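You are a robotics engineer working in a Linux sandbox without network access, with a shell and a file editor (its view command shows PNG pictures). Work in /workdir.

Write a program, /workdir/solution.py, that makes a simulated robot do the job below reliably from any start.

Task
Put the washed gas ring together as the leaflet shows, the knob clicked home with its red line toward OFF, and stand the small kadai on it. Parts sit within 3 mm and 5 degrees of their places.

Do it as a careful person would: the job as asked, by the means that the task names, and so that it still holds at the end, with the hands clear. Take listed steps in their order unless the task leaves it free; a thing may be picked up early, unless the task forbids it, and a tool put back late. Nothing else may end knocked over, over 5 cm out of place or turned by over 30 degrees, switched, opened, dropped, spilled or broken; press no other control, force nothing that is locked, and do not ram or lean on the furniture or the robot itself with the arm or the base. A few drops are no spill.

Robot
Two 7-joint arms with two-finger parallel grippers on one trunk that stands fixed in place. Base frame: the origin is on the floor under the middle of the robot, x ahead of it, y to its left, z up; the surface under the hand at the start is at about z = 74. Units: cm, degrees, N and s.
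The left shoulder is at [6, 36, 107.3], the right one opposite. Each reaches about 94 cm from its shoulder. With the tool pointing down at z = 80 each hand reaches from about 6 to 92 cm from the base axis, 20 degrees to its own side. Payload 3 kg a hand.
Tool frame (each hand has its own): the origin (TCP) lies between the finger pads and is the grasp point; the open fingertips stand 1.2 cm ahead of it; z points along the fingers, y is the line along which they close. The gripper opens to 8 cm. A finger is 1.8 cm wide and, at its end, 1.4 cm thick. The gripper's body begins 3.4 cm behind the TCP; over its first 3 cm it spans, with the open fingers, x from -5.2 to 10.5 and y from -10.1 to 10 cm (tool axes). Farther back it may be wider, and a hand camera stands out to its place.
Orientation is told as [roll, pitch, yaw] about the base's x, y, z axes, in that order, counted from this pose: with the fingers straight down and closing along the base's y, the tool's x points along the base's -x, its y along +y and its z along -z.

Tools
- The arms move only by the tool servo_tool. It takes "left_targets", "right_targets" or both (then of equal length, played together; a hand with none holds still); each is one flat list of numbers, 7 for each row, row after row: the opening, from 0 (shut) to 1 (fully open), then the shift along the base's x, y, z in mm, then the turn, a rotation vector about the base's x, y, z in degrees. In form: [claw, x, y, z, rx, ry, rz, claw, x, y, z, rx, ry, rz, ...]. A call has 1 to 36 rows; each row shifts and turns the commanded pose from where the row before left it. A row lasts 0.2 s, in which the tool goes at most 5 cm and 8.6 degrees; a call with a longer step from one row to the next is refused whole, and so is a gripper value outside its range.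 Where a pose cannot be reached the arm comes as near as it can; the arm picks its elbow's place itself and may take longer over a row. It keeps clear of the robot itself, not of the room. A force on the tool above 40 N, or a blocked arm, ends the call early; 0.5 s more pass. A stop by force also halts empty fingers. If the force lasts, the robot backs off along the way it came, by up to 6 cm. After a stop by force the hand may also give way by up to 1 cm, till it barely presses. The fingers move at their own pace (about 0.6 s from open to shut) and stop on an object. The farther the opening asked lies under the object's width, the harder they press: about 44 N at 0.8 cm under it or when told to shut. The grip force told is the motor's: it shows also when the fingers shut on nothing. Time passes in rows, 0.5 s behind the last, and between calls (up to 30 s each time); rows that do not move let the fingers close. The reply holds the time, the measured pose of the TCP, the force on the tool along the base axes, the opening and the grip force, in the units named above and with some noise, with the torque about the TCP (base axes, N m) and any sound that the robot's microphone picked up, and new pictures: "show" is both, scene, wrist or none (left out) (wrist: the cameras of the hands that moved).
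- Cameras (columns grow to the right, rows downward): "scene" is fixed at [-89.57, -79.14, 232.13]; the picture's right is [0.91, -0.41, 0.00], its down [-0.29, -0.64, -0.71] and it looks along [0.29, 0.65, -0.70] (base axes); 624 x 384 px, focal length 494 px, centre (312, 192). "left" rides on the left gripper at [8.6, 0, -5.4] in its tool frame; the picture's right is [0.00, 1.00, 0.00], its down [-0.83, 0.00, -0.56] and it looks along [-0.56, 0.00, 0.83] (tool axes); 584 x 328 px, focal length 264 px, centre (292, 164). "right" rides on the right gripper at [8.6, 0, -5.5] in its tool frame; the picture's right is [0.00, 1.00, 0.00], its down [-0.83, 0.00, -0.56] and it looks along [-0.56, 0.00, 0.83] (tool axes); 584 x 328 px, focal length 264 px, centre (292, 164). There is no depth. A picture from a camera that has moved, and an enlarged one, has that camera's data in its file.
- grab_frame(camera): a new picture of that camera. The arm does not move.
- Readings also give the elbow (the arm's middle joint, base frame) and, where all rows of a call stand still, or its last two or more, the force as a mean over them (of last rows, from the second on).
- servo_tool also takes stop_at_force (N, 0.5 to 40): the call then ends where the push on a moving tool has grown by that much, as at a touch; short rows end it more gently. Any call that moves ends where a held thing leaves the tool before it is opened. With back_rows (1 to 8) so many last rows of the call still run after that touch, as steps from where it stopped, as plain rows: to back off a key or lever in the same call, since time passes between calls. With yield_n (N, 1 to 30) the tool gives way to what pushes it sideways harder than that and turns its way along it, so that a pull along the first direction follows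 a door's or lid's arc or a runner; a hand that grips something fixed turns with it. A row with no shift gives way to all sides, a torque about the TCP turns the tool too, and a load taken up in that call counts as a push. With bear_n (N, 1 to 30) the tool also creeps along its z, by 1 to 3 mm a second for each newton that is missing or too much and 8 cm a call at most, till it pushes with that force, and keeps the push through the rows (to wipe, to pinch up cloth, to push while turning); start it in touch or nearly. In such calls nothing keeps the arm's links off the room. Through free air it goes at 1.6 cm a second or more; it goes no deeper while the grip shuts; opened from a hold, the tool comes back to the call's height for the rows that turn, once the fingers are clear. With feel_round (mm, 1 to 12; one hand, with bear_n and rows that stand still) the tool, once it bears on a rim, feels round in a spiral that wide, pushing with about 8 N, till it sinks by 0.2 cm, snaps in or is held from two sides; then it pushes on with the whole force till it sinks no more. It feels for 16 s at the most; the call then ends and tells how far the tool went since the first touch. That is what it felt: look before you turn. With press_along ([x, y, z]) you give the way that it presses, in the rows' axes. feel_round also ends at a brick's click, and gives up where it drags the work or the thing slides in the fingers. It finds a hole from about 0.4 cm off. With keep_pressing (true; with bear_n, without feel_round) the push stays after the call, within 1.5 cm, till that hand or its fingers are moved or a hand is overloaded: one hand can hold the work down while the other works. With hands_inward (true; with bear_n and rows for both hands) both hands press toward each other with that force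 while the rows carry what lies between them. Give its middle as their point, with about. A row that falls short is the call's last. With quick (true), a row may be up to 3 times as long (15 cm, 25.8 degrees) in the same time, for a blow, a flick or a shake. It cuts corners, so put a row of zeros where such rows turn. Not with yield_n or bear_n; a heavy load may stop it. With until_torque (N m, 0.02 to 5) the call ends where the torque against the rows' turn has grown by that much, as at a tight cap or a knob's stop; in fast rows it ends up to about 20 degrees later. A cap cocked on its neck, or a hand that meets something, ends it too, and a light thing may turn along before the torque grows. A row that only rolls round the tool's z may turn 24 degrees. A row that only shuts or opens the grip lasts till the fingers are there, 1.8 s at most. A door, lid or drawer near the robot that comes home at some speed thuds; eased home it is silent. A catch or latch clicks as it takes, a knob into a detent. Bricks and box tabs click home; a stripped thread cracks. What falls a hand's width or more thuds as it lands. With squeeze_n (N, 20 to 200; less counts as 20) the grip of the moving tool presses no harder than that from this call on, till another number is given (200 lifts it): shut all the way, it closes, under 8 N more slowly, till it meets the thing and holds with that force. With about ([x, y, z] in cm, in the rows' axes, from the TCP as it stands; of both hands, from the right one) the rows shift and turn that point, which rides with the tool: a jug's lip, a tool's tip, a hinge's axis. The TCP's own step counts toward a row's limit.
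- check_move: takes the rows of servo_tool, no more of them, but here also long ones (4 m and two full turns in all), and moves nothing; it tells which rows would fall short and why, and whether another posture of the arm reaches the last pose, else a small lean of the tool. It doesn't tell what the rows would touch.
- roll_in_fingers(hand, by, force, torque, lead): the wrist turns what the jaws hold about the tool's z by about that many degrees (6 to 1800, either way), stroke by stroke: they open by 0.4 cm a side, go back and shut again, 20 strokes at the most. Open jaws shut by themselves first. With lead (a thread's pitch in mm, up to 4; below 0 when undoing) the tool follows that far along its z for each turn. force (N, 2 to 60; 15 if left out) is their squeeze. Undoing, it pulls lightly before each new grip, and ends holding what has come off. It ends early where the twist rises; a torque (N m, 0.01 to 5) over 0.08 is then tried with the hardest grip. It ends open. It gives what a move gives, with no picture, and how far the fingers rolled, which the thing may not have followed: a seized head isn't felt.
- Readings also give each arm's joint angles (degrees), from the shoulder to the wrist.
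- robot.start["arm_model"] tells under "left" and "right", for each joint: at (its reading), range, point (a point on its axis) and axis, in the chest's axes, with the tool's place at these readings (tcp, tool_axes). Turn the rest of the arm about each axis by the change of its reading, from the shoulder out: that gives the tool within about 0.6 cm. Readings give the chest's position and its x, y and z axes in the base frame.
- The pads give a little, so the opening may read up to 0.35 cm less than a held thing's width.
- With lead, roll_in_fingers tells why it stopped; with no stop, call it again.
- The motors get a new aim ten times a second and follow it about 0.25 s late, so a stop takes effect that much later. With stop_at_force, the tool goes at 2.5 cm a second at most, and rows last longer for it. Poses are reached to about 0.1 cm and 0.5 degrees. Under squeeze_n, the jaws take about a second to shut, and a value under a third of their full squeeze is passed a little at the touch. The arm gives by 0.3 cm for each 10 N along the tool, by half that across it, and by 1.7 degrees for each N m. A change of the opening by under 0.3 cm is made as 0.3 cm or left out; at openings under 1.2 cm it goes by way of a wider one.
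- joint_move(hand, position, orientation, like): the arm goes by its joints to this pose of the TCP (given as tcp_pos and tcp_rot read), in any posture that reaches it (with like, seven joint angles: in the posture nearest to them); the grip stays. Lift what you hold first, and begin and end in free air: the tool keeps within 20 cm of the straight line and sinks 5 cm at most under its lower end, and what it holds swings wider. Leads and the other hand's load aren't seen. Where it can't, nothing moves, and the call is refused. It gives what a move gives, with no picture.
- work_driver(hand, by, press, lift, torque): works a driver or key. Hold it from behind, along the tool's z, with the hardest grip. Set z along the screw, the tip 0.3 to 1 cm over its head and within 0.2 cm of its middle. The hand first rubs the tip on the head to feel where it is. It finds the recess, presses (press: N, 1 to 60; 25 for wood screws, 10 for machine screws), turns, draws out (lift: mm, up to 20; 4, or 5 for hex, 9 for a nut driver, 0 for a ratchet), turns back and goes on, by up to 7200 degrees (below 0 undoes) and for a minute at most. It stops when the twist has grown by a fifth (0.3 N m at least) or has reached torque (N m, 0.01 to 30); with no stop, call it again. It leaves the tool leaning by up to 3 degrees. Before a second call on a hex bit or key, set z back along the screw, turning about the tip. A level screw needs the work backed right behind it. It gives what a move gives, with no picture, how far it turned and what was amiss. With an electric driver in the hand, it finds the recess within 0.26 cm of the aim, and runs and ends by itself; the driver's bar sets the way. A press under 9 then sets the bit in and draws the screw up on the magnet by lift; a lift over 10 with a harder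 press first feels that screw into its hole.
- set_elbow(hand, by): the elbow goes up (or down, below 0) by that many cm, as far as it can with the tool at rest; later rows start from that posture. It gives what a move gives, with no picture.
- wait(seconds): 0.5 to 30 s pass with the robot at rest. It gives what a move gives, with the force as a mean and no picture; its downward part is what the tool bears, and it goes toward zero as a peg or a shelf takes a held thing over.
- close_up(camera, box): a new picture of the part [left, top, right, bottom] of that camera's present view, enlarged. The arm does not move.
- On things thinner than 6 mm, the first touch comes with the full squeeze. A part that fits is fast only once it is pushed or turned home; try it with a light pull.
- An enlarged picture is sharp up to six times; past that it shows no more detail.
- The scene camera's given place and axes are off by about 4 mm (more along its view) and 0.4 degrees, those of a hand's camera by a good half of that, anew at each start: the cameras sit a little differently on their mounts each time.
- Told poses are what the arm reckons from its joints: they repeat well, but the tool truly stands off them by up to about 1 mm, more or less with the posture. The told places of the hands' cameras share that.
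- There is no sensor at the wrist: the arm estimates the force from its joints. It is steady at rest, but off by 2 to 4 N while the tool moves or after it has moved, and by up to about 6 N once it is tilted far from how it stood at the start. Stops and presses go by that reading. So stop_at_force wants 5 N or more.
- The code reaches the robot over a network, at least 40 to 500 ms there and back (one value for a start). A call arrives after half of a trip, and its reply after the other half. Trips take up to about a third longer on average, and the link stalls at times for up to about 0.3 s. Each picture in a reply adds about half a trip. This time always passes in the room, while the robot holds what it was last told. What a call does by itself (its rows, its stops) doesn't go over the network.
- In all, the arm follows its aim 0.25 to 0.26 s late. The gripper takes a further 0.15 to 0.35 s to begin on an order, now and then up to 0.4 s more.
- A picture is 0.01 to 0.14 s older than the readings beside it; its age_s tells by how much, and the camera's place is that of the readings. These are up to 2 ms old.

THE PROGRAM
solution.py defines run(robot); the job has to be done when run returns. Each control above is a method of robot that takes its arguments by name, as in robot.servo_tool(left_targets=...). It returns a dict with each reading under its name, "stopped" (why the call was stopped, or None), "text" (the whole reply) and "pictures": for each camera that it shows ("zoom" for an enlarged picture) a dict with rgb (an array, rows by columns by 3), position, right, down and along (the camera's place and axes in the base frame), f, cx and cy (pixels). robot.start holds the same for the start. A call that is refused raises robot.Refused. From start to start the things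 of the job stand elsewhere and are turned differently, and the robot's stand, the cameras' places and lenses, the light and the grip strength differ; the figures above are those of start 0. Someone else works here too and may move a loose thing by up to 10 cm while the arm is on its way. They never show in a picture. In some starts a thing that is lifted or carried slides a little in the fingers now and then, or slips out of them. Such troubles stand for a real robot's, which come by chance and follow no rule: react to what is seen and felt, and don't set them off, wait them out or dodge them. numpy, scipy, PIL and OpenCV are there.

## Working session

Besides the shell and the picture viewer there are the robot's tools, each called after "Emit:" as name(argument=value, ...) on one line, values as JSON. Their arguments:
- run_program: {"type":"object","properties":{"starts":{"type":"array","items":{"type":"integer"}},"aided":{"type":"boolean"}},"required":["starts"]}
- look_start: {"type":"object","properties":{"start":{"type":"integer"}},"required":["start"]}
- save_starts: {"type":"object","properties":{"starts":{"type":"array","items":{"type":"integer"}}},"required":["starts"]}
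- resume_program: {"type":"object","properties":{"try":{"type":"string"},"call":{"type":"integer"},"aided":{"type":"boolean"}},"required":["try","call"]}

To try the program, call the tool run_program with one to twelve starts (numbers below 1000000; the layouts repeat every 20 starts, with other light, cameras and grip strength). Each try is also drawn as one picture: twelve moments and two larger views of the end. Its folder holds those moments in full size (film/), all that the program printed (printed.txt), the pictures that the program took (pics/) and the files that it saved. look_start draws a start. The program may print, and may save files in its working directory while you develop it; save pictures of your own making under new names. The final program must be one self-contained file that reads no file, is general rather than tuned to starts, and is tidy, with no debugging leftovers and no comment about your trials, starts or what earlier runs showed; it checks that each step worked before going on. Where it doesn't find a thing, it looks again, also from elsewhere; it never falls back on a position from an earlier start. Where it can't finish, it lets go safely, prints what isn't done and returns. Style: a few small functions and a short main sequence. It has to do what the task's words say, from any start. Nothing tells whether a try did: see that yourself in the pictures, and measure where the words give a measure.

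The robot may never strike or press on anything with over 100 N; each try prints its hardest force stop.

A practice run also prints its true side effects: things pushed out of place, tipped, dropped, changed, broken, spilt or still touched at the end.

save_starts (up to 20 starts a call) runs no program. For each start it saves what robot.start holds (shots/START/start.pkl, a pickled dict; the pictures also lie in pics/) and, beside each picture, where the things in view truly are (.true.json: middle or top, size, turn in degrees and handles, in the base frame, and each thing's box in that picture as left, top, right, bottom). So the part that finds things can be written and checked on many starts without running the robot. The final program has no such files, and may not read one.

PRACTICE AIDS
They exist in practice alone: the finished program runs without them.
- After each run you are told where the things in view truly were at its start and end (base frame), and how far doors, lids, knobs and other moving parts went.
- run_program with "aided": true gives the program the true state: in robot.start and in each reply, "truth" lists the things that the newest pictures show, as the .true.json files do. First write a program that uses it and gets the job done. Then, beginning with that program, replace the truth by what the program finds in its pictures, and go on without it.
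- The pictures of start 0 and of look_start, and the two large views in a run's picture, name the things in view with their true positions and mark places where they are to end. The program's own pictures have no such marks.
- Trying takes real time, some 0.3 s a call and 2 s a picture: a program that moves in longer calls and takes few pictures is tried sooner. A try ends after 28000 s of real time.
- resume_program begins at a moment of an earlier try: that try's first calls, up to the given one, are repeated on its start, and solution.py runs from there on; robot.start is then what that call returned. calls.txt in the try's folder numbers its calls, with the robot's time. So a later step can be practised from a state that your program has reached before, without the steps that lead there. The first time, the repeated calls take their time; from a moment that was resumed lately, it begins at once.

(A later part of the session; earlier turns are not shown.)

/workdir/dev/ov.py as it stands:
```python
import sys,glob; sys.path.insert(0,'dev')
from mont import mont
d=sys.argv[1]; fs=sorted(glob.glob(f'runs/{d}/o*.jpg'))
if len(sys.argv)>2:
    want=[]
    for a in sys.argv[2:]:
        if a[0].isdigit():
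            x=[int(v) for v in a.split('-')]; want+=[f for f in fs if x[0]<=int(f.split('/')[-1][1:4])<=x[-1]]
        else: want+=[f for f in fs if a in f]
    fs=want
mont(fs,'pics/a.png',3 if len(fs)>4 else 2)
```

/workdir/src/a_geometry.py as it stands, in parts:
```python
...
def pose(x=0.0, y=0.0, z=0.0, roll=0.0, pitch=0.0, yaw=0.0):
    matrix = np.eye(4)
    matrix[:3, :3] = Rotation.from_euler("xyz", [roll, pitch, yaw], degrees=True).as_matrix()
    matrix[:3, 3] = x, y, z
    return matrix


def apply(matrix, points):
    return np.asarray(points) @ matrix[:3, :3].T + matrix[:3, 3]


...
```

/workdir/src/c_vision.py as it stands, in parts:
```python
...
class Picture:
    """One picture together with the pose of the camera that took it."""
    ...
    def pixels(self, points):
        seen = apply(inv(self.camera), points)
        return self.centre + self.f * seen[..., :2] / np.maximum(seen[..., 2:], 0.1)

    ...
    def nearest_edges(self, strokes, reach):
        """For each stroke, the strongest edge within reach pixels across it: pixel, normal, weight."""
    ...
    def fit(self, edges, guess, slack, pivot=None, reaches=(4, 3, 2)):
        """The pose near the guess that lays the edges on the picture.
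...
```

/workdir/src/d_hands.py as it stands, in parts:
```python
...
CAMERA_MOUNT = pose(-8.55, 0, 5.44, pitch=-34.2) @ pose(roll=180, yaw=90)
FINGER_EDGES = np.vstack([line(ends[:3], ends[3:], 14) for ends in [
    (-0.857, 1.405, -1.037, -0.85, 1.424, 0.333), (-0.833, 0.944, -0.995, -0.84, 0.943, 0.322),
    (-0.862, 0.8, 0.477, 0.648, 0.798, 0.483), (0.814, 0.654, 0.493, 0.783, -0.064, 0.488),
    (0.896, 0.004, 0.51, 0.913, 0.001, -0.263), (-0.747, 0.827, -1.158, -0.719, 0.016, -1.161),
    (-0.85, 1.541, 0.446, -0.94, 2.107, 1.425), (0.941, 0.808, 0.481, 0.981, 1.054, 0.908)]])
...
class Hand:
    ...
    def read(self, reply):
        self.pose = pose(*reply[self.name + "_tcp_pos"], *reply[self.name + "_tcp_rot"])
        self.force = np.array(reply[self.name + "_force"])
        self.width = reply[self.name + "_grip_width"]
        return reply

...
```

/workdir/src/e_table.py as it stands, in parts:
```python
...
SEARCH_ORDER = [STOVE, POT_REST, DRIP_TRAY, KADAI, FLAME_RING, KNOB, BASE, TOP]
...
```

```bash
cd /workdir && cat dev/lib.py; cat dev/mont.py; ls dev
```

```text
import sys,glob,json,pickle,time
from PIL import Image
src=''.join(open(f).read() for f in sorted(glob.glob('/workdir/src/[a-c]_*.py')))
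exec(src)
R0=np.diag([-1.,1,-1,1])
MOUNT=pose(8.55,0,-5.44,pitch=-34.2)@pose(yaw=90)
SEG=np.array([[0.857,1.405,1.037,0.85,1.424,-0.333],[0.833,0.944,0.995,0.84,0.943,-0.322],[0.862,0.8,-0.477,-0.648,0.798,-0.483],[-0.814,0.654,-0.493,-0.783,-0.064,-0.488],[-0.896,0.004,-0.51,-0.913,0.001,0.263],[0.747,0.827,1.158,0.719,0.016,1.161],[0.85,1.541,-0.446,0.94,2.107,-1.425],[-0.941,0.808,-0.481,-0.981,1.054,-0.908]]).reshape(-1,2,3)
def finger_edges(w):
    e=np.vstack([line(a,b,14) for a,b in SEG])+[0,w/2,0]
    return np.vstack([e,e*[1,-1,1]])
def finger_solids(w): return [block(-1,1,s*w/2,s*(w/2+1.5),-.5,1.2) for s in(-1,1)]+[block(-1.05,1.05,s*(w/2+.7),s*(w/2+2.7),-3.5,-.5) for s in(-1,1)]
def told(d):
    M=np.eye(4); M[:3]=np.column_stack([d['right'],d['down'],d['along'],d['position']]); return M
def calibrate(d,w=8.):
    p=Picture(d,MOUNT); T=p.fit(finger_edges(w),np.eye(4),[.3]*3+[.05]*3,reaches=(12,8,5,3,2,2)); return inv(T)@MOUNT
KEY={'single':STOVE,'drip':DRIP_TRAY,'base':BASE,'flame':FLAME_RING,'burner top':TOP,'pot rest':POT_REST,'ring knob':KNOB,'kadai':KADAI}
def truth_places(things):
    out={}
    for t in things:
        for k,s in KEY.items():
            if k in t['name']:
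                c=t['centre']; z=t['foot_top_z'][0]; y=t['yaw']+90
                out[s]={STOVE:pose(c[0],c[1],80,yaw=y)@pose(-9.8,-4.2),POT_REST:pose(c[0],c[1],z,yaw=y+45),KNOB:pose(c[0],c[1],z,yaw=y+90)}.get(s,pose(c[0],c[1],z,yaw=y))
    return out
def layout(s): return truth_places([t for f in glob.glob(f'/workdir/shots/{s%20}/pics/*.true.json') for t in json.load(open(f))['things']])
def load(f):
    f=f.replace('.png','')
    c={k:(np.array(v) if isinstance(v,list) else v) for k,v in json.load(open(f+'.json')).items()}
    c['rgb']=np.array(Image.open(f+'.png').convert('RGB')); return c
def overlay(p,sets,scale=2,gamma=.7):
    im=cv2.resize((255*(p.rgb/255)**gamma).astype(np.uint8),None,fx=scale,fy=scale,interpolation=cv2.INTER_CUBIC)
    for pts,col in sets:
        for u,v in (p.pixels(pts)+.5)*scale-.5:
            if abs(u)<5000 and abs(v)<5000: cv2.circle(im,(int(round(u)),int(round(v))),1,col,-1)
    return im
import sys,glob
from PIL import Image, ImageDraw
def mont(fs,out,cols=3,flip=False,scale=1):
    w,h=int(584*scale),int(328*scale)
    M=Image.new('RGB',(w*cols,h*((len(fs)+cols-1)//cols)))
    for k,f in enumerate(fs):
        im=Image.open(f).convert('RGB')
        if flip: im=im.rotate(180)
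        im=im.resize((int(im.width*scale),int(im.height*scale)),Image.LANCZOS)
        ImageDraw.Draw(im).text((3,3),f.split('/')[-1],fill=(255,0,255))
        M.paste(im,((k%cols)*w,(k//cols)*h))
    M.save(out)
if __name__=='__main__':
    mont(sys.argv[3:],sys.argv[1],int(sys.argv[2]),True)
ba.py
base.py
build.sh
cal.pkl
cal.py
e1.py
e2.py
e3.py
e4.py
e5.py
e6.py
e7.py
fing.pkl
fing.py
fing2.py
fing3.pkl
fing3.py
geo.py
geo2.py
hooks.py
lib.py
mont.py
ov.py
plate.py
sum.sh
t1.py
t2.py
tools.py
```

```bash
cd /workdir && python3 dev/ov.py 014_start3 44-47 56-59 69
```

```text
(no output)
```

View /workdir/pics/a.png

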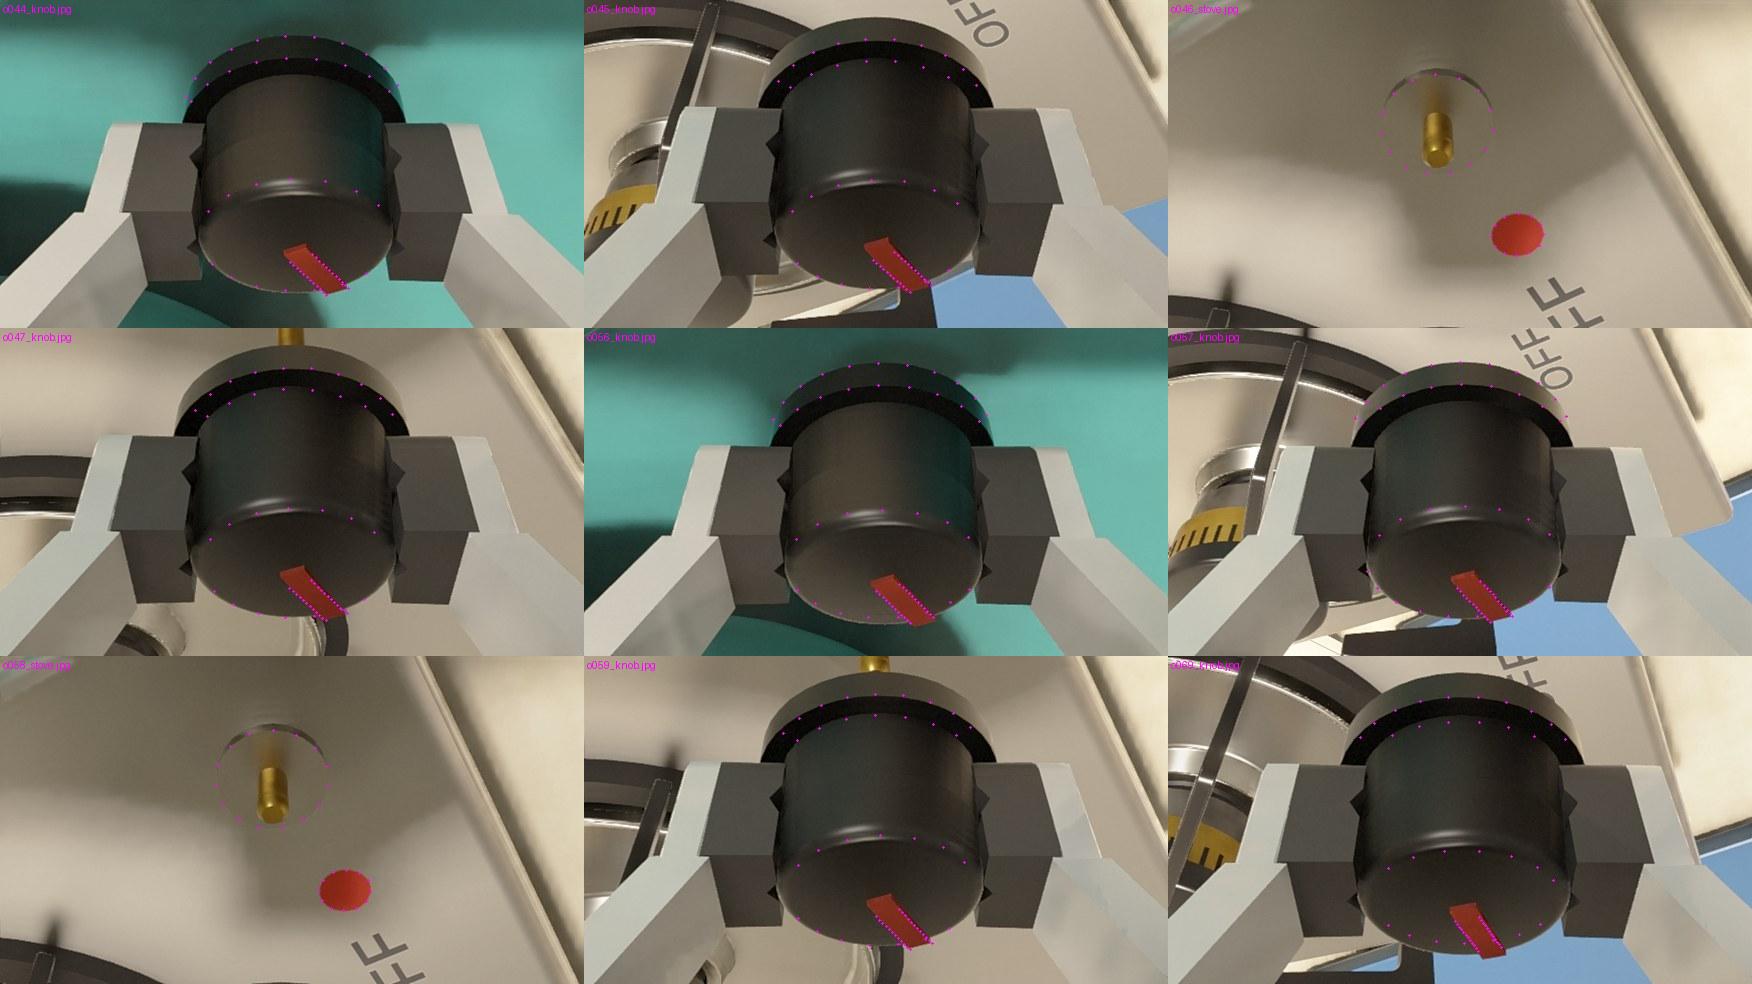

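```bash
cd /workdir && cat > dev/lib2.py <<'EOF'
import sys,glob,json,pickle,time
from PIL import Image
exec(''.join(open(f).read() for f in sorted(glob.glob('/workdir/src/*.py'))))
NAMES={s.name:s for s in SEARCH_ORDER}
def overlay(p,sets,scale=2,gamma=.7):
    im=cv2.resize((255*(p.rgb/255)**gamma).astype(np.uint8),None,fx=scale,fy=scale,interpolation=cv2.INTER_CUBIC)
    for pts,col in sets:
        for u,v in (p.pixels(pts)+.5)*scale-.5:
            if abs(u)<5000 and abs(v)<5000: cv2.circle(im,(int(round(u)),int(round(v))),1,col,-1)
    return im
def F(T): return '[%.2f %.2f %.2f | %.2f %.2f %.2f]'%(*T[:3,3],*Rotation.from_matrix(T[:3,:3]).as_euler('xyz',degrees=True))
def load(f):
    f=f.replace('.png','')
    c={k:(np.array(v) if isinstance(v,list) else v) for k,v in json.load(open(f+'.json')).items()}
    c['rgb']=np.array(Image.open(f+'.png').convert('RGB')); return c
def told(d):
    M=np.eye(4); M[:3]=np.column_stack([d['right'],d['down'],d['along'],d['position']]); return M
EOF
cat > dev/c1.py <<'EOF'
exec(open('dev/lib2.py').read())
ims=[]
for s in range(20):
    st=pickle.load(open(f'shots/{s}/start.pkl','rb'))
    for h in('left','right'):
        d=st['pictures'][h]; w=st[h+'_grip_width']
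        hp=pose(*st[h+'_tcp_pos'],*st[h+'_tcp_rot'])
        tm=inv(hp)@told(d)
        edges = FINGER_EDGES + [0, w/ 2, 0]; edges = np.vstack([edges, edges * [1, -1, 1]])
        p=Picture(d,CAMERA_MOUNT)
        e=p.fit(edges, pose(), [0.3] * 3 + [0.05] * 3, reaches=(12, 8, 5, 3, 2, 2))
        found,n,wt=p.nearest_edges(apply(e,edges),2)
        miss=((p.pixels(apply(e,edges[:,0]))-found)*n).sum(1)
        print(s,h[0],'f %.1f'%d['f'],'told',F(inv(CAMERA_MOUNT)@tm),'cal',F(inv(CAMERA_MOUNT)@inv(e)@CAMERA_MOUNT),'good %.2f'%((abs(miss)<.5)&(wt>.3)).mean(), 'w',w)
        if s==0: ims.append(overlay(p,[(apply(e,edges[:,0]),(255,0,255))],3)[300:])
Image.fromarray(np.vstack(ims)).save('pics/a.png')
EOF
python3 dev/c1.py; grep -v "^ *$" runs/014_start0/printed.txt | cut -c1-170 | head -40
```

```text
0 l f 264.2 told [-0.02 0.03 -0.06 | 0.03 -0.15 0.02] cal [-0.02 -0.25 0.23 | 0.00 0.01 0.00] good 0.37 w 7.99
0 r f 264.2 told [0.06 -0.07 0.03 | 0.06 -0.10 -0.05] cal [0.00 0.06 -0.21 | -0.01 0.00 0.00] good 0.91 w 7.99
1 l f 264.2 told [0.02 0.02 -0.04 | 0.10 0.08 0.02] cal [-0.14 0.01 0.50 | -0.01 -0.03 -0.08] good 0.89 w 7.99
1 r f 264.2 told [0.01 -0.14 0.02 | 0.09 -0.03 0.04] cal [0.05 -0.18 0.46 | -0.01 0.03 0.06] good 0.79 w 7.99
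2 l f 264.2 told [0.02 0.06 -0.07 | 0.00 -0.02 -0.02] cal [-0.09 -0.31 -0.38 | -0.00 0.02 0.05] good 0.81 w 8.0
2 r f 264.2 told [-0.05 -0.07 0.03 | 0.01 -0.07 0.01] cal [-0.05 0.18 0.21 | 0.01 0.01 0.03] good 0.89 w 8.0
3 l f 264.2 told [-0.05 0.01 -0.05 | -0.03 -0.07 -0.03] cal [-0.02 -0.27 -0.30 | -0.00 0.02 0.06] good 0.83 w 8.01
3 r f 264.2 told [0.07 -0.06 0.05 | -0.02 -0.01 -0.08] cal [-0.22 0.13 0.22 | -0.00 -0.02 -0.06] good 0.70 w 8.01
4 l f 264.2 told [-0.03 -0.01 -0.09 | -0.07 -0.02 -0.06] cal [-0.17 -0.31 -0.20 | -0.00 0.01 0.02] good 0.64 w 8.0
4 r f 264.2 told [0.01 0.03 0.03 | -0.11 -0.00 -0.10] cal [0.03 -0.30 -0.01 | 0.00 -0.00 -0.01] good 0.73 w 8.0
5 l f 264.2 told [0.00 0.03 -0.05 | -0.01 -0.00 -0.02] cal [0.03 0.22 -0.08 | -0.00 0.03 0.07] good 0.95 w 8.0
5 r f 264.2 told [0.04 -0.10 0.02 | -0.00 0.07 -0.07] cal [-0.23 0.18 0.33 | 0.00 -0.00 -0.00] good 0.80 w 8.0
6 l f 264.2 told [0.03 0.01 -0.07 | 0.03 -0.00 -0.00] cal [-0.05 -0.07 0.02 | -0.00 -0.03 -0.07] good 0.95 w 8.0
6 r f 264.2 told [-0.08 -0.04 0.04 | 0.06 -0.06 -0.01] cal [0.07 0.13 0.19 | 0.00 0.02 0.04] good 0.68 w 8.0
7 l f 264.2 told [-0.04 -0.01 -0.04 | 0.03 0.05 -0.01] cal [0.07 -0.01 0.26 | -0.00 -0.02 -0.05] good 0.93 w 7.99
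7 r f 264.2 told [0.01 0.01 0.03 | 0.03 -0.07 0.06] cal [-0.22 0.07 0.00 | -0.00 0.00 0.01] good 0.89 w 7.99
8 l f 264.2 told [0.03 0.06 -0.05 | 0.01 -0.00 0.06] cal [-0.21 -0.16 -0.23 | -0.00 0.00 0.01] good 0.94 w 8.02
8 r f 264.2 told [-0.07 -0.09 0.05 | 0.03 -0.01 0.14] cal [0.13 0.08 0.34 | -0.00 -0.00 -0.00] good 0.90 w 8.02
9 l f 264.2 told [-0.01 0.03 -0.06 | -0.04 0.04 0.03] cal [0.03 0.00 -0.23 | -0.00 0.02 0.04] good 0.76 w 7.99
9 r f 264.2 told [0.01 -0.00 0.11 | -0.08 0.02 0.08] cal [0.13 -0.12 0.14 | 0.00 0.00 0.01] good 0.32 w 7.99
10 l f 264.2 told [-0.05 0.05 -0.09 | -0.10 -0.06 -0.04] cal [0.18 -0.05 -0.21 | 0.00 0.01 0.02] good 0.78 w 8.0
10 r f 264.2 told [0.12 -0.09 0.04 | -0.17 -0.09 0.04] cal [0.02 0.19 -0.08 | 0.00 0.01 0.02] good 0.62 w 8.0
11 l f 264.2 told [0.02 0.02 -0.05 | -0.02 -0.03 -0.06] cal [-0.04 -0.19 -0.09 | -0.01 -0.01 -0.03] good 0.84 w 8.0
11 r f 264.2 told [-0.08 -0.04 0.02 | -0.02 -0.01 -0.06] cal [-0.06 -0.08 0.34 | -0.00 0.01 0.01] good 0.93 w 8.0
12 l f 264.2 told [0.00 0.05 -0.06 | -0.02 -0.05 -0.03] cal [0.03 -0.05 0.20 | -0.00 -0.00 -0.01] good 0.78 w 7.99
12 r f 264.2 told [0.07 -0.07 0.05 | -0.02 0.02 -0.05] cal [-0.09 -0.04 0.19 | 0.00 0.03 0.07] good 0.96 w 7.99
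13 l f 264.2 told [-0.02 -0.02 -0.05 | -0.02 0.15 -0.06] cal [0.15 -0.10 0.11 | -0.00 0.02 0.05] good 0.97 w 8.0
13 r f 264.2 told [0.06 -0.01 0.08 | -0.02 0.11 -0.10] cal [0.06 -0.07 0.39 | 0.00 0.02 0.05] good 0.69 w 8.0
14 l f 264.2 told [-0.02 0.04 -0.02 | 0.03 -0.08 0.08] cal [-0.18 0.19 -0.14 | -0.00 -0.01 -0.01] good 0.57 w 7.99
14 r f 264.2 told [0.07 -0.05 0.02 | 0.05 -0.10 0.05] cal [0.05 -0.10 0.22 | -0.00 -0.01 -0.04] good 0.92 w 7.99
15 l f 264.2 told [0.05 -0.02 -0.08 | 0.01 -0.11 0.04] cal [-0.22 -0.21 0.36 | -0.00 -0.04 -0.10] good 0.86 w 8.0
15 r f 264.2 told [-0.10 -0.03 0.09 | -0.00 -0.07 0.00] cal [0.02 -0.00 -0.56 | 0.00 0.01 0.04] good 0.86 w 8.0
16 l f 264.2 told [0.01 0.02 -0.05 | -0.04 -0.03 0.04] cal [-0.07 -0.03 0.24 | -0.01 -0.01 -0.02] good 0.78 w 7.99
16 r f 264.2 told [0.04 0.00 0.07 | -0.04 -0.02 0.05] cal [-0.26 -0.03 -0.32 | -0.00 -0.01 -0.02] good 0.98 w 7.99
17 l f 264.2 told [0.02 0.07 -0.05 | -0.00 0.07 0.01] cal [-0.03 -0.14 -0.29 | -0.00 -0.03 -0.06] good 0.70 w 7.99
17 r f 264.2 told [-0.05 -0.12 0.02 | 0.03 0.02 0.06] cal [0.09 -0.15 -0.06 | 0.00 -0.02 -0.05] good 0.68 w 7.99
18 l f 264.2 told [-0.02 0.03 -0.06 | -0.07 0.07 -0.06] cal [0.19 -0.34 -0.41 | -0.00 0.00 0.01] good 0.85 w 8.01
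18 r f 264.2 told [0.04 -0.06 0.03 | -0.10 0.09 -0.14] cal [0.00 -0.12 0.23 | 0.00 0.02 0.05] good 0.88 w 8.01
19 l f 264.2 told [0.00 0.01 -0.07 | -0.02 0.08 -0.13] cal [-0.11 -0.06 0.43 | 0.00 0.03 0.06] good 0.92 w 8.01
19 r f 264.2 told [-0.10 0.00 0.10 | -0.05 0.09 -0.15] cal [0.06 0.22 0.61 | 0.00 -0.02 -0.04] good 0.90 w 8.01
   5.8 #5 trays [('[46.12 61.00 74.00 | 0.0 0.0 90.0]', 27.5, 35.8), ('[46.50 -1.25 74.00 | 0.0 0.0 90.0]', 28.0, 36.0)]
   5.8 #5 survey stove [40.22 25.23 80.00 | 0.0 -0.0 -0.5] err [-0.38  0.13  0.  ] yaw -0.5 truetilt 0
   5.8 #5 survey pot rest [53.83 57.39 74.40 | 0.0 0.0 45.0] err [-0.27  0.19 -0.  ] yaw -0.0 truetilt 0
   5.8 #5 survey drip tray [36.95 66.26 74.45 | 0.0 0.0 0.0] err [-0.35  0.26  0.05] yaw 0.0 truetilt 0
   5.8 #5 survey kadai [54.50 -1.21 74.40 | 0.0 -0.0 0.3] err [-0.4  -0.01  0.  ] yaw 0.3 truetilt 0
   5.8 #5 survey flame ring [34.18 1.37 74.40 | 0.0 0.0 0.0] err [-0.12 -0.13  0.  ] yaw 0.0 truetilt 0
   5.8 #5 survey knob [30.26 -18.53 74.00 | 0.0 -0.0 28.8] err [-0.24 -0.13 -0.  ] yaw 2.8 truetilt 0
   5.8 #5 survey burner base [41.18 7.33 74.40 | -0.0 -0.0 -0.0] err [-0.12 -0.17 -0.  ] yaw 0.0 truetilt 0
   5.8 #5 survey burner top [41.19 -4.61 74.40 | -0.0 -0.0 -0.0] err [-0.21 -0.11 -0.  ] yaw 0.0 truetilt 0
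  13.4 #7 grip drip tray left [36.95 66.26 76.15 | 0.0 0.0 0.0] seat [52.85 29.33 80.01 | 0.0 -0.0 -0.5] clear 1.4
  18.7 #11    see l o001 drip tray score 0.85 vis 0.90 [36.95 66.22 74.58 | -0.2 0.4 0.0]  err [-0.35  0.22  0.18] yaw 0.0 truetilt 0
  20.7 #14    see l o002 drip tray score 0.87 vis 0.82 [36.96 66.21 74.58 | -0.1 0.2 0.0]  err [-0.34  0.21  0.18] yaw 0.0 truetilt 0
  26.9 #16    open 0 w 5.51 F [ 0.3 -0.9  1. ]
  29.0 #19    see l o003 drip tray score 0.63 vis 0.62 [37.04 66.28 76.43 | -0.0 -0.8 0.4]  err [-0.26  0.08  0.13] yaw 0.0 truetilt 0
  29.0 #19    held [0.08 0.12 -1.82 | 0.1 -0.9 0.5] was [-0.03 0.04 -1.72 | -0.1 0.3 0.1] w 5.51
  34.9 #23    see l o004 drip tray score 0.60 vis 0.62 [47.60 29.53 85.15 | -0.3 0.1 -0.9]  err [-0.2   0.13  0.15] yaw 0.0 truetilt 1
  34.9 #24    see l o005 stove score 0.76 vis 0.66 [40.29 25.36 80.11 | 0.0 -0.0 -0.5]  err [-0.31  0.26  0.11] yaw -0.5 truetilt 0
  37.3 #27    see l o006 drip tray score 0.64 vis 0.62 [52.87 29.50 83.19 | 0.0 0.3 -0.3]  err [-0.23  0.2   0.29] yaw 0.0 truetilt 1
  43.8 #30    ! servo_tool stopped in row 5 (left hand): the force on the tool changed by as much as was asked; the c None
  43.8 #30    feel off [ 0.01 -0.    0.19] F [ 0.8 -3.2  1.6]
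  48.8 #35    see l o007 drip tray score 0.73 vis 0.90 [52.82 29.47 80.19 | -0.2 0.3 -0.8]  err [-0.38  0.17  0.19] yaw 0.0 truetilt 0
  48.8 #36    see l o008 stove score 0.90 vis 0.47 [40.29 25.38 80.05 | -0.0 0.0 -0.5]  err [-0.31  0.28  0.05] yaw -0.5 truetilt 0
  48.8 #36 SEATED drip tray [-0.10 -0.02 0.19 | -0.2 0.3 0.0]
  48.8 #37 grip burner base left [41.18 7.33 76.10 | 0.0 0.0 -50.0] seat [52.92 29.49 81.24 | -0.0 0.0 -0.5] clear 0.9
  54.5 #41    see l o009 burner base score 0.76 vis 0.81 [41.28 7.89 74.52 | -0.0 0.1 0.0]  err [-0.02  0.39  0.12] yaw 0.0 truetilt 0
  54.5 #42 grip burner base left [41.28 7.89 76.22 | 0.0 0.0 -60.0] seat [52.92 29.49 81.24 | -0.0 0.0 -0.5] clear 1.0
  57.0 #45    see l o010 burner base score 0.75 vis 0.81 [41.36 7.93 74.53 | 0.0 0.0 0.0]  err [0.06 0.43 0.13] yaw 0.0 truetilt 0
  59.2 #48    see l o011 burner base score 0.73 vis 0.81 [41.40 7.92 74.55 | 0.1 0.1 0.0]  err [0.1  0.42 0.15] yaw 0.0 truetilt 0
  65.4 #50    open 0 w 5.33 F [-0.2 -3.   1. ]
  67.5 #52 SETBACK the burner base is not seen in the hand
the burner base is not seen in the hand
  72.7 #54    feel off [-0.01  0.01  0.04] F [ 0.5 -2.8  1.7]
  74.0 #55    open 6.8 w 6.8 F [ 0.4 -2.7  2.2]
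  91.2 #63 survey burner base [41.09 7.57 74.41 | -0.0 0.0 0.0] err [-0.41 -0.13  0.01] yaw 0.0 truetilt 0
  91.2 #63 survey flame ring [34.18 1.36 74.40 | 0.0 0.0 0.0] err [-0.12 -0.14  0.  ] yaw 0.0 truetilt 0
  91.2 #63 survey burner top [41.21 -4.65 74.40 | 0.0 -0.0 0.0] err [-0.19 -0.15  0.  ] yaw 0.0 truetilt 0
  91.2 #63 survey pot rest [53.84 57.35 74.40 | 0.0 0.0 44.9] err [-0.26  0.15  0.  ] yaw -0.1 truetilt 0
  91.2 #63 survey knob [30.27 -18.54 74.00 | 0.0 -0.0 30.6] err [-0.23 -0.14 -0.  ] yaw 4.6 truetilt 0
  91.2 #63 survey kadai [54.54 -1.32 74.40 | 0.0 -0.0 0.5] err [-0.36 -0.12 -0.  ] yaw 0.5 truetilt 0
  98.2 #65 grip burner base left [41.09 7.57 76.11 | 0.0 0.0 -60.0] seat [52.92 29.49 81.24 | -0.0 0.0 -0.5] clear 0.9
```

View /workdir/pics/a.png

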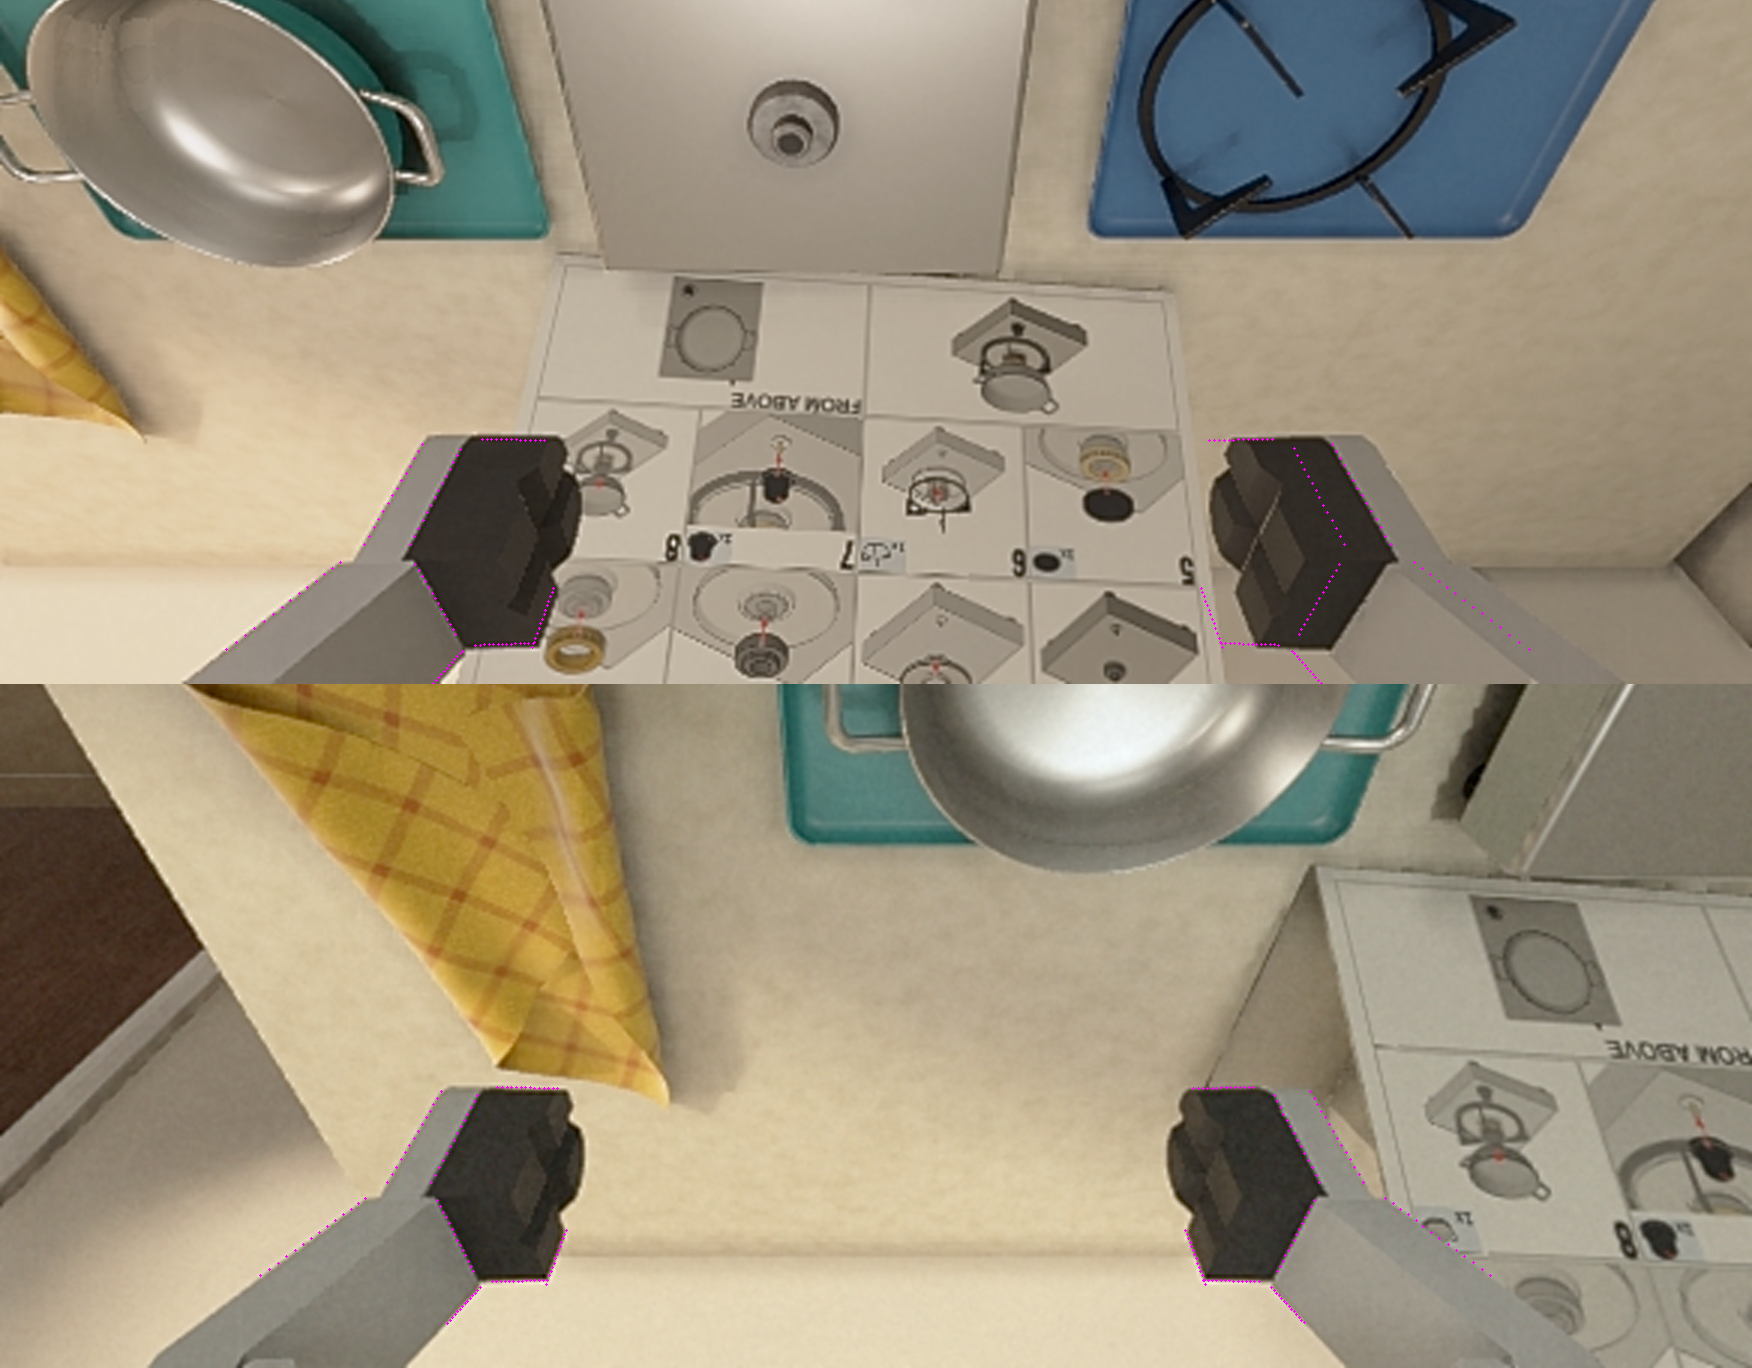

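```bash
cd /workdir && grep -n "grip kadai" runs/014_start3/printed.txt | head -3; awk '/grip kadai/{f=1} f' runs/014_start3/printed.txt | cut -c1-170 | head -62
```

```text
261: 572.5 #468 grip kadai right [52.33 -16.25 77.91 | -19.0 0.0 65.3] seat [56.11 12.12 85.83 | 0.0 -0.1 170.2] clear 2.0
273: 605.3 #497 grip kadai right [48.92 16.31 89.44 | -19.0 0.0 57.4] seat [56.11 12.12 85.83 | -0.0 0.1 -9.8] clear 2.0
287: 633.1 #525 grip kadai right [48.96 16.15 89.43 | -19.0 0.0 57.3] seat [56.11 12.12 85.83 | 0.0 -0.1 170.2] clear 2.0
 572.5 #468 grip kadai right [52.33 -16.25 77.91 | -19.0 0.0 65.3] seat [56.11 12.12 85.83 | 0.0 -0.1 170.2] clear 2.0
 575.9 #471    see r o089 kadai score 0.81 vis 0.71 [59.64 -19.63 74.35 | 0.4 -0.7 175.5]  err [-0.16 -0.13 -0.05] yaw -0.5 truetilt 0
 578.2 #474    see r o090 kadai score 0.87 vis 0.40 [59.73 -19.47 74.26 | -0.1 -0.4 175.7]  err [-0.07  0.03 -0.14] yaw -0.3 truetilt 0
 583.8 #476    open 0 w 0.42 F [ 0.6 -0.6  1.9]
 585.8 #479    see r o091 kadai score 0.74 vis 0.21 [59.73 -19.64 76.28 | -1.2 0.5 175.1]  err [0.33 0.16 0.08] yaw 3.1 truetilt 1
 591.7 #483    see r o092 kadai score 0.81 vis 0.21 [56.54 16.69 91.47 | -0.0 -0.0 170.4]  err [ 0.34  0.19 -0.03] yaw 3.4 truetilt 0
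 591.7 #484    see r o093 pot rest score 0.59 vis 0.13 [56.20 12.17 79.85 | 0.0 0.2 125.6]  err [ 0.1   0.07 -0.15] yaw 0.6 truetilt 0
 593.9 #487    see r o094 kadai score 0.78 vis 0.21 [56.09 12.07 89.19 | 0.3 -0.2 169.9]  err [0.29 0.07 0.09] yaw 2.9 truetilt 1
 601.3 #491    open 2.8 w 2.82 F [0.  0.  0.2]
 605.3 #495    see r o095 kadai score 0.76 vis 0.69 [55.63 12.01 85.94 | -0.3 0.6 -12.6]  err [-0.17 -0.09 -0.06] yaw 0.4 truetilt 0
 605.3 #496    see r o096 pot rest score 0.65 vis 0.24 [55.33 12.24 79.87 | 0.2 -0.0 -150.6]  err [-0.77  0.14 -0.13] yaw -5.6 truetilt 0
 605.3 #496 NOT SEATED kadai [0.34 -0.17 -0.06 | -0.3 0.6 -2.8]
 605.3 #497 grip kadai right [48.92 16.31 89.44 | -19.0 0.0 57.4] seat [56.11 12.12 85.83 | -0.0 0.1 -9.8] clear 2.0
 607.6 #500    see r o097 kadai score 0.75 vis 0.71 [55.65 12.02 85.94 | -0.2 0.8 -12.6]  err [-0.15 -0.08 -0.06] yaw 0.4 truetilt 0
 609.9 #503    see r o098 kadai score 0.82 vis 0.38 [55.80 12.03 85.98 | -0.2 -0.1 -11.7]  err [ 0.   -0.07 -0.02] yaw 1.3 truetilt 0
 615.5 #505    open 0 w 0.44 F [ 0.4 -0.8  0.3]
 617.5 #508    see r o099 kadai score 0.69 vis 0.21 [55.80 12.24 87.73 | 1.6 -0.0 -12.8]  err [0.4  0.24 0.03] yaw 2.2 truetilt 1
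 617.5 #508    held [0.17 -6.41 -6.08 | 8.5 17.6 -67.5] was [-0.16 -6.38 -5.98 | 6.6 18.9 -69.1] w 0.42
 619.5 #511    see r o100 kadai score 0.80 vis 0.21 [56.52 16.54 91.49 | -1.0 -0.5 -10.1]  err [0.32 0.04 0.19] yaw 2.9 truetilt 1
 619.5 #511    held [0.00 -6.45 -6.06 | 7.3 17.6 -68.4] was [0.17 -6.41 -6.08 | 8.5 17.6 -67.5] w 0.44
 619.5 #512    see r o101 pot rest score 0.60 vis 0.14 [56.14 12.00 79.86 | 0.2 -0.0 -146.0]  err [ 0.04 -0.1  -0.14] yaw -1.0 truetilt 0
 621.7 #515    see r o102 kadai score 0.77 vis 0.21 [56.11 11.96 89.23 | -0.1 0.2 -10.0]  err [0.31 0.06 0.03] yaw 3.0 truetilt 0
 629.1 #519    open 2.8 w 2.82 F [-0.8 -0.3  0.1]
 633.1 #523    see r o103 kadai score 0.75 vis 0.70 [55.66 11.85 85.93 | 0.2 -0.7 167.3]  err [-0.14 -0.05 -0.07] yaw 0.3 truetilt 0
 633.1 #524    see r o104 pot rest score 0.65 vis 0.23 [55.25 12.11 79.87 | 0.2 -0.0 -146.1]  err [-0.85  0.01 -0.13] yaw -1.1 truetilt 0
 633.1 #524 NOT SEATED kadai [-0.46 0.19 -0.07 | 0.2 -0.7 -2.9]
 633.1 #525 grip kadai right [48.96 16.15 89.43 | -19.0 0.0 57.3] seat [56.11 12.12 85.83 | 0.0 -0.1 170.2] clear 2.0
 635.4 #528    see r o105 kadai score 0.76 vis 0.71 [55.65 11.83 85.92 | 0.3 -0.7 167.2]  err [-0.15 -0.07 -0.08] yaw 0.2 truetilt 0
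 637.7 #531    see r o106 kadai score 0.81 vis 0.39 [55.78 11.86 85.95 | 0.3 -0.0 167.5]  err [-0.02 -0.04 -0.05] yaw 0.5 truetilt 0
 643.0 #533    open 0 w 0.42 F [-0.9 -0.3  0.3]
 645.1 #536    see r o107 kadai score 0.73 vis 0.20 [55.76 11.90 87.90 | -1.6 0.3 167.6]  err [0.36 0.2  0.1 ] yaw 3.6 truetilt 1
 645.1 #536    held [0.07 -6.42 -6.05 | -8.0 -17.7 110.7] was [-0.00 -6.37 -6.01 | -6.6 -18.8 111.0] w 0.42
 647.0 #539    see r o108 kadai score 0.81 vis 0.21 [56.44 16.59 91.39 | 0.6 0.2 169.9]  err [0.34 0.09 0.09] yaw 2.9 truetilt 1
 647.0 #540    see r o109 pot rest score 0.61 vis 0.14 [56.13 12.00 79.88 | -0.0 -0.2 -55.9]  err [ 0.03 -0.1  -0.12] yaw -0.9 truetilt 0
 649.2 #543    see r o110 kadai score 0.78 vis 0.21 [56.12 11.94 89.17 | 0.1 0.2 170.3]  err [ 0.32  0.04 -0.03] yaw 2.3 truetilt 0
 656.6 #547    open 2.8 w 2.82 F [-1.7 -0.2 -0.1]
 660.5 #551    see r o111 kadai score 0.76 vis 0.69 [55.61 11.75 85.95 | -0.2 0.7 -10.4]  err [-0.19 -0.05 -0.05] yaw 1.6 truetilt 0
 660.5 #552    see r o112 pot rest score 0.67 vis 0.23 [55.27 12.17 79.89 | -0.0 -0.2 -56.0]  err [-0.83  0.07 -0.11] yaw -1.0 truetilt 0
 660.5 #552 NOT SEATED kadai [0.40 -0.35 -0.05 | -0.2 0.7 -0.5]
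 660.5 #553 grip kadai right [48.73 15.79 89.45 | -19.0 -0.0 59.6] seat [56.11 12.12 85.83 | -0.0 0.1 -9.8] clear 2.0
 662.7 #556    see r o113 kadai score 0.76 vis 0.71 [55.63 11.73 85.94 | -0.2 0.7 -10.4]  err [-0.17 -0.07 -0.06] yaw 1.6 truetilt 0
 665.0 #559    see r o114 kadai score 0.80 vis 0.39 [55.79 11.76 85.94 | -0.2 -0.0 -9.4]  err [-0.01 -0.04 -0.06] yaw 2.6 truetilt 0
 670.6 #561    open 0 w 0.33 F [-0.3 -0.7  0.6]
 672.8 #564    see r o115 kadai score 0.74 vis 0.20 [55.60 11.40 87.85 | 0.3 -0.1 -9.5]  err [ 0.3   0.1  -0.05] yaw 8.5 truetilt 0
 672.8 #564    held [-0.30 -6.41 -6.04 | 6.5 18.1 -71.6] was [0.03 -6.35 -5.90 | 6.7 18.2 -68.7] w 0.33
 674.9 #567    see r o116 kadai score 0.79 vis 0.21 [56.23 16.62 91.39 | 0.3 0.2 -9.5]  err [ 0.33  0.12 -0.01] yaw 4.5 truetilt 0
 674.9 #568    see r o117 pot rest score 0.61 vis 0.11 [56.13 12.00 79.91 | -0.0 -0.2 -55.5]  err [ 0.03 -0.1  -0.09] yaw -0.5 truetilt 0
 677.1 #571    see r o118 kadai score 0.75 vis 0.21 [56.13 12.00 89.13 | -0.1 0.1 -10.0]  err [0.33 0.1  0.03] yaw 5.0 truetilt 0
 684.2 #575    open 2.8 w 2.84 F [-1.  -0.4  0.8]
 688.1 #579    see r o119 kadai score 0.76 vis 0.68 [55.68 11.84 85.97 | 0.3 -0.6 167.2]  err [-0.12 -0.06 -0.03] yaw 2.2 truetilt 0
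 688.1 #580    see r o120 pot rest score 0.68 vis 0.24 [55.25 12.09 79.91 | -0.2 -0.0 30.5]  err [-0.85 -0.01 -0.09] yaw -4.5 truetilt 0
 688.1 #580 NOT SEATED kadai [-0.47 0.18 -0.03 | 0.3 -0.6 -3.0]
 688.1 #581 grip kadai right [48.98 16.16 89.47 | -19.0 0.0 57.2] seat [56.11 12.12 85.83 | 0.0 -0.1 170.2] clear 2.0
 690.5 #584    see r o121 kadai score 0.75 vis 0.71 [55.65 11.83 85.92 | 0.3 -0.7 167.2]  err [-0.15 -0.07 -0.08] yaw 2.2 truetilt 0
 692.9 #587    see r o122 kadai score 0.82 vis 0.39 [55.78 11.82 85.98 | 0.3 -0.1 168.2]  err [-0.02 -0.08 -0.02] yaw 3.2 truetilt 0
 698.2 #589    open 0 w 0.31 F [-0.7 -0.3  0. ]
 700.2 #592    see r o123 kadai score 0.50 vis 0.27 [56.62 12.58 86.94 | -5.6 1.3 168.8]  err [ 1.52  1.18 -0.86] yaw 9.8 truetilt 0
 700.2 #592    held [1.29 -6.52 -6.95 | -13.7 -15.3 116.2] was [0.01 -6.47 -5.92 | -6.4 -18.6 111.0] w 0.31
 702.4 #595    see r o124 kadai score 0.68 vis 0.21 [56.16 16.00 91.89 | 4.3 -0.8 167.8]  err [ 0.46 -0.2   0.79] yaw 10.8 truetilt 5
 702.4 #595    held [-0.16 -6.55 -6.18 | -7.2 -17.6 108.8] was [1.29 -6.52 -6.95 | -13.7 -15.3 116.2] w 0.31
 702.4 #596    see r o125 pot rest score 0.62 vis 0.19 [56.08 11.96 79.90 | -0.2 0.0 34.3]  err [-0.02 -0.14 -0.1 ] yaw -0.7 truetilt 0
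 704.9 #599    see r o126 kadai score 0.75 vis 0.20 [55.96 11.91 89.32 | 0.8 -0.2 169.9]  err [0.36 0.01 0.12] yaw 5.9 truetilt 1
```

```bash
cd /workdir && ls runs/014_start3 | grep -c kadai; f=$(ls runs/014_start3/o*kadai.jpg | head -1 | sed 's/.*\/o\([0-9]*\)_.*/\1/'); echo $f; n=$((10#$f)); python3 dev/ov.py 014_start3 $n-$((n+8))
```

```text
48
089
```

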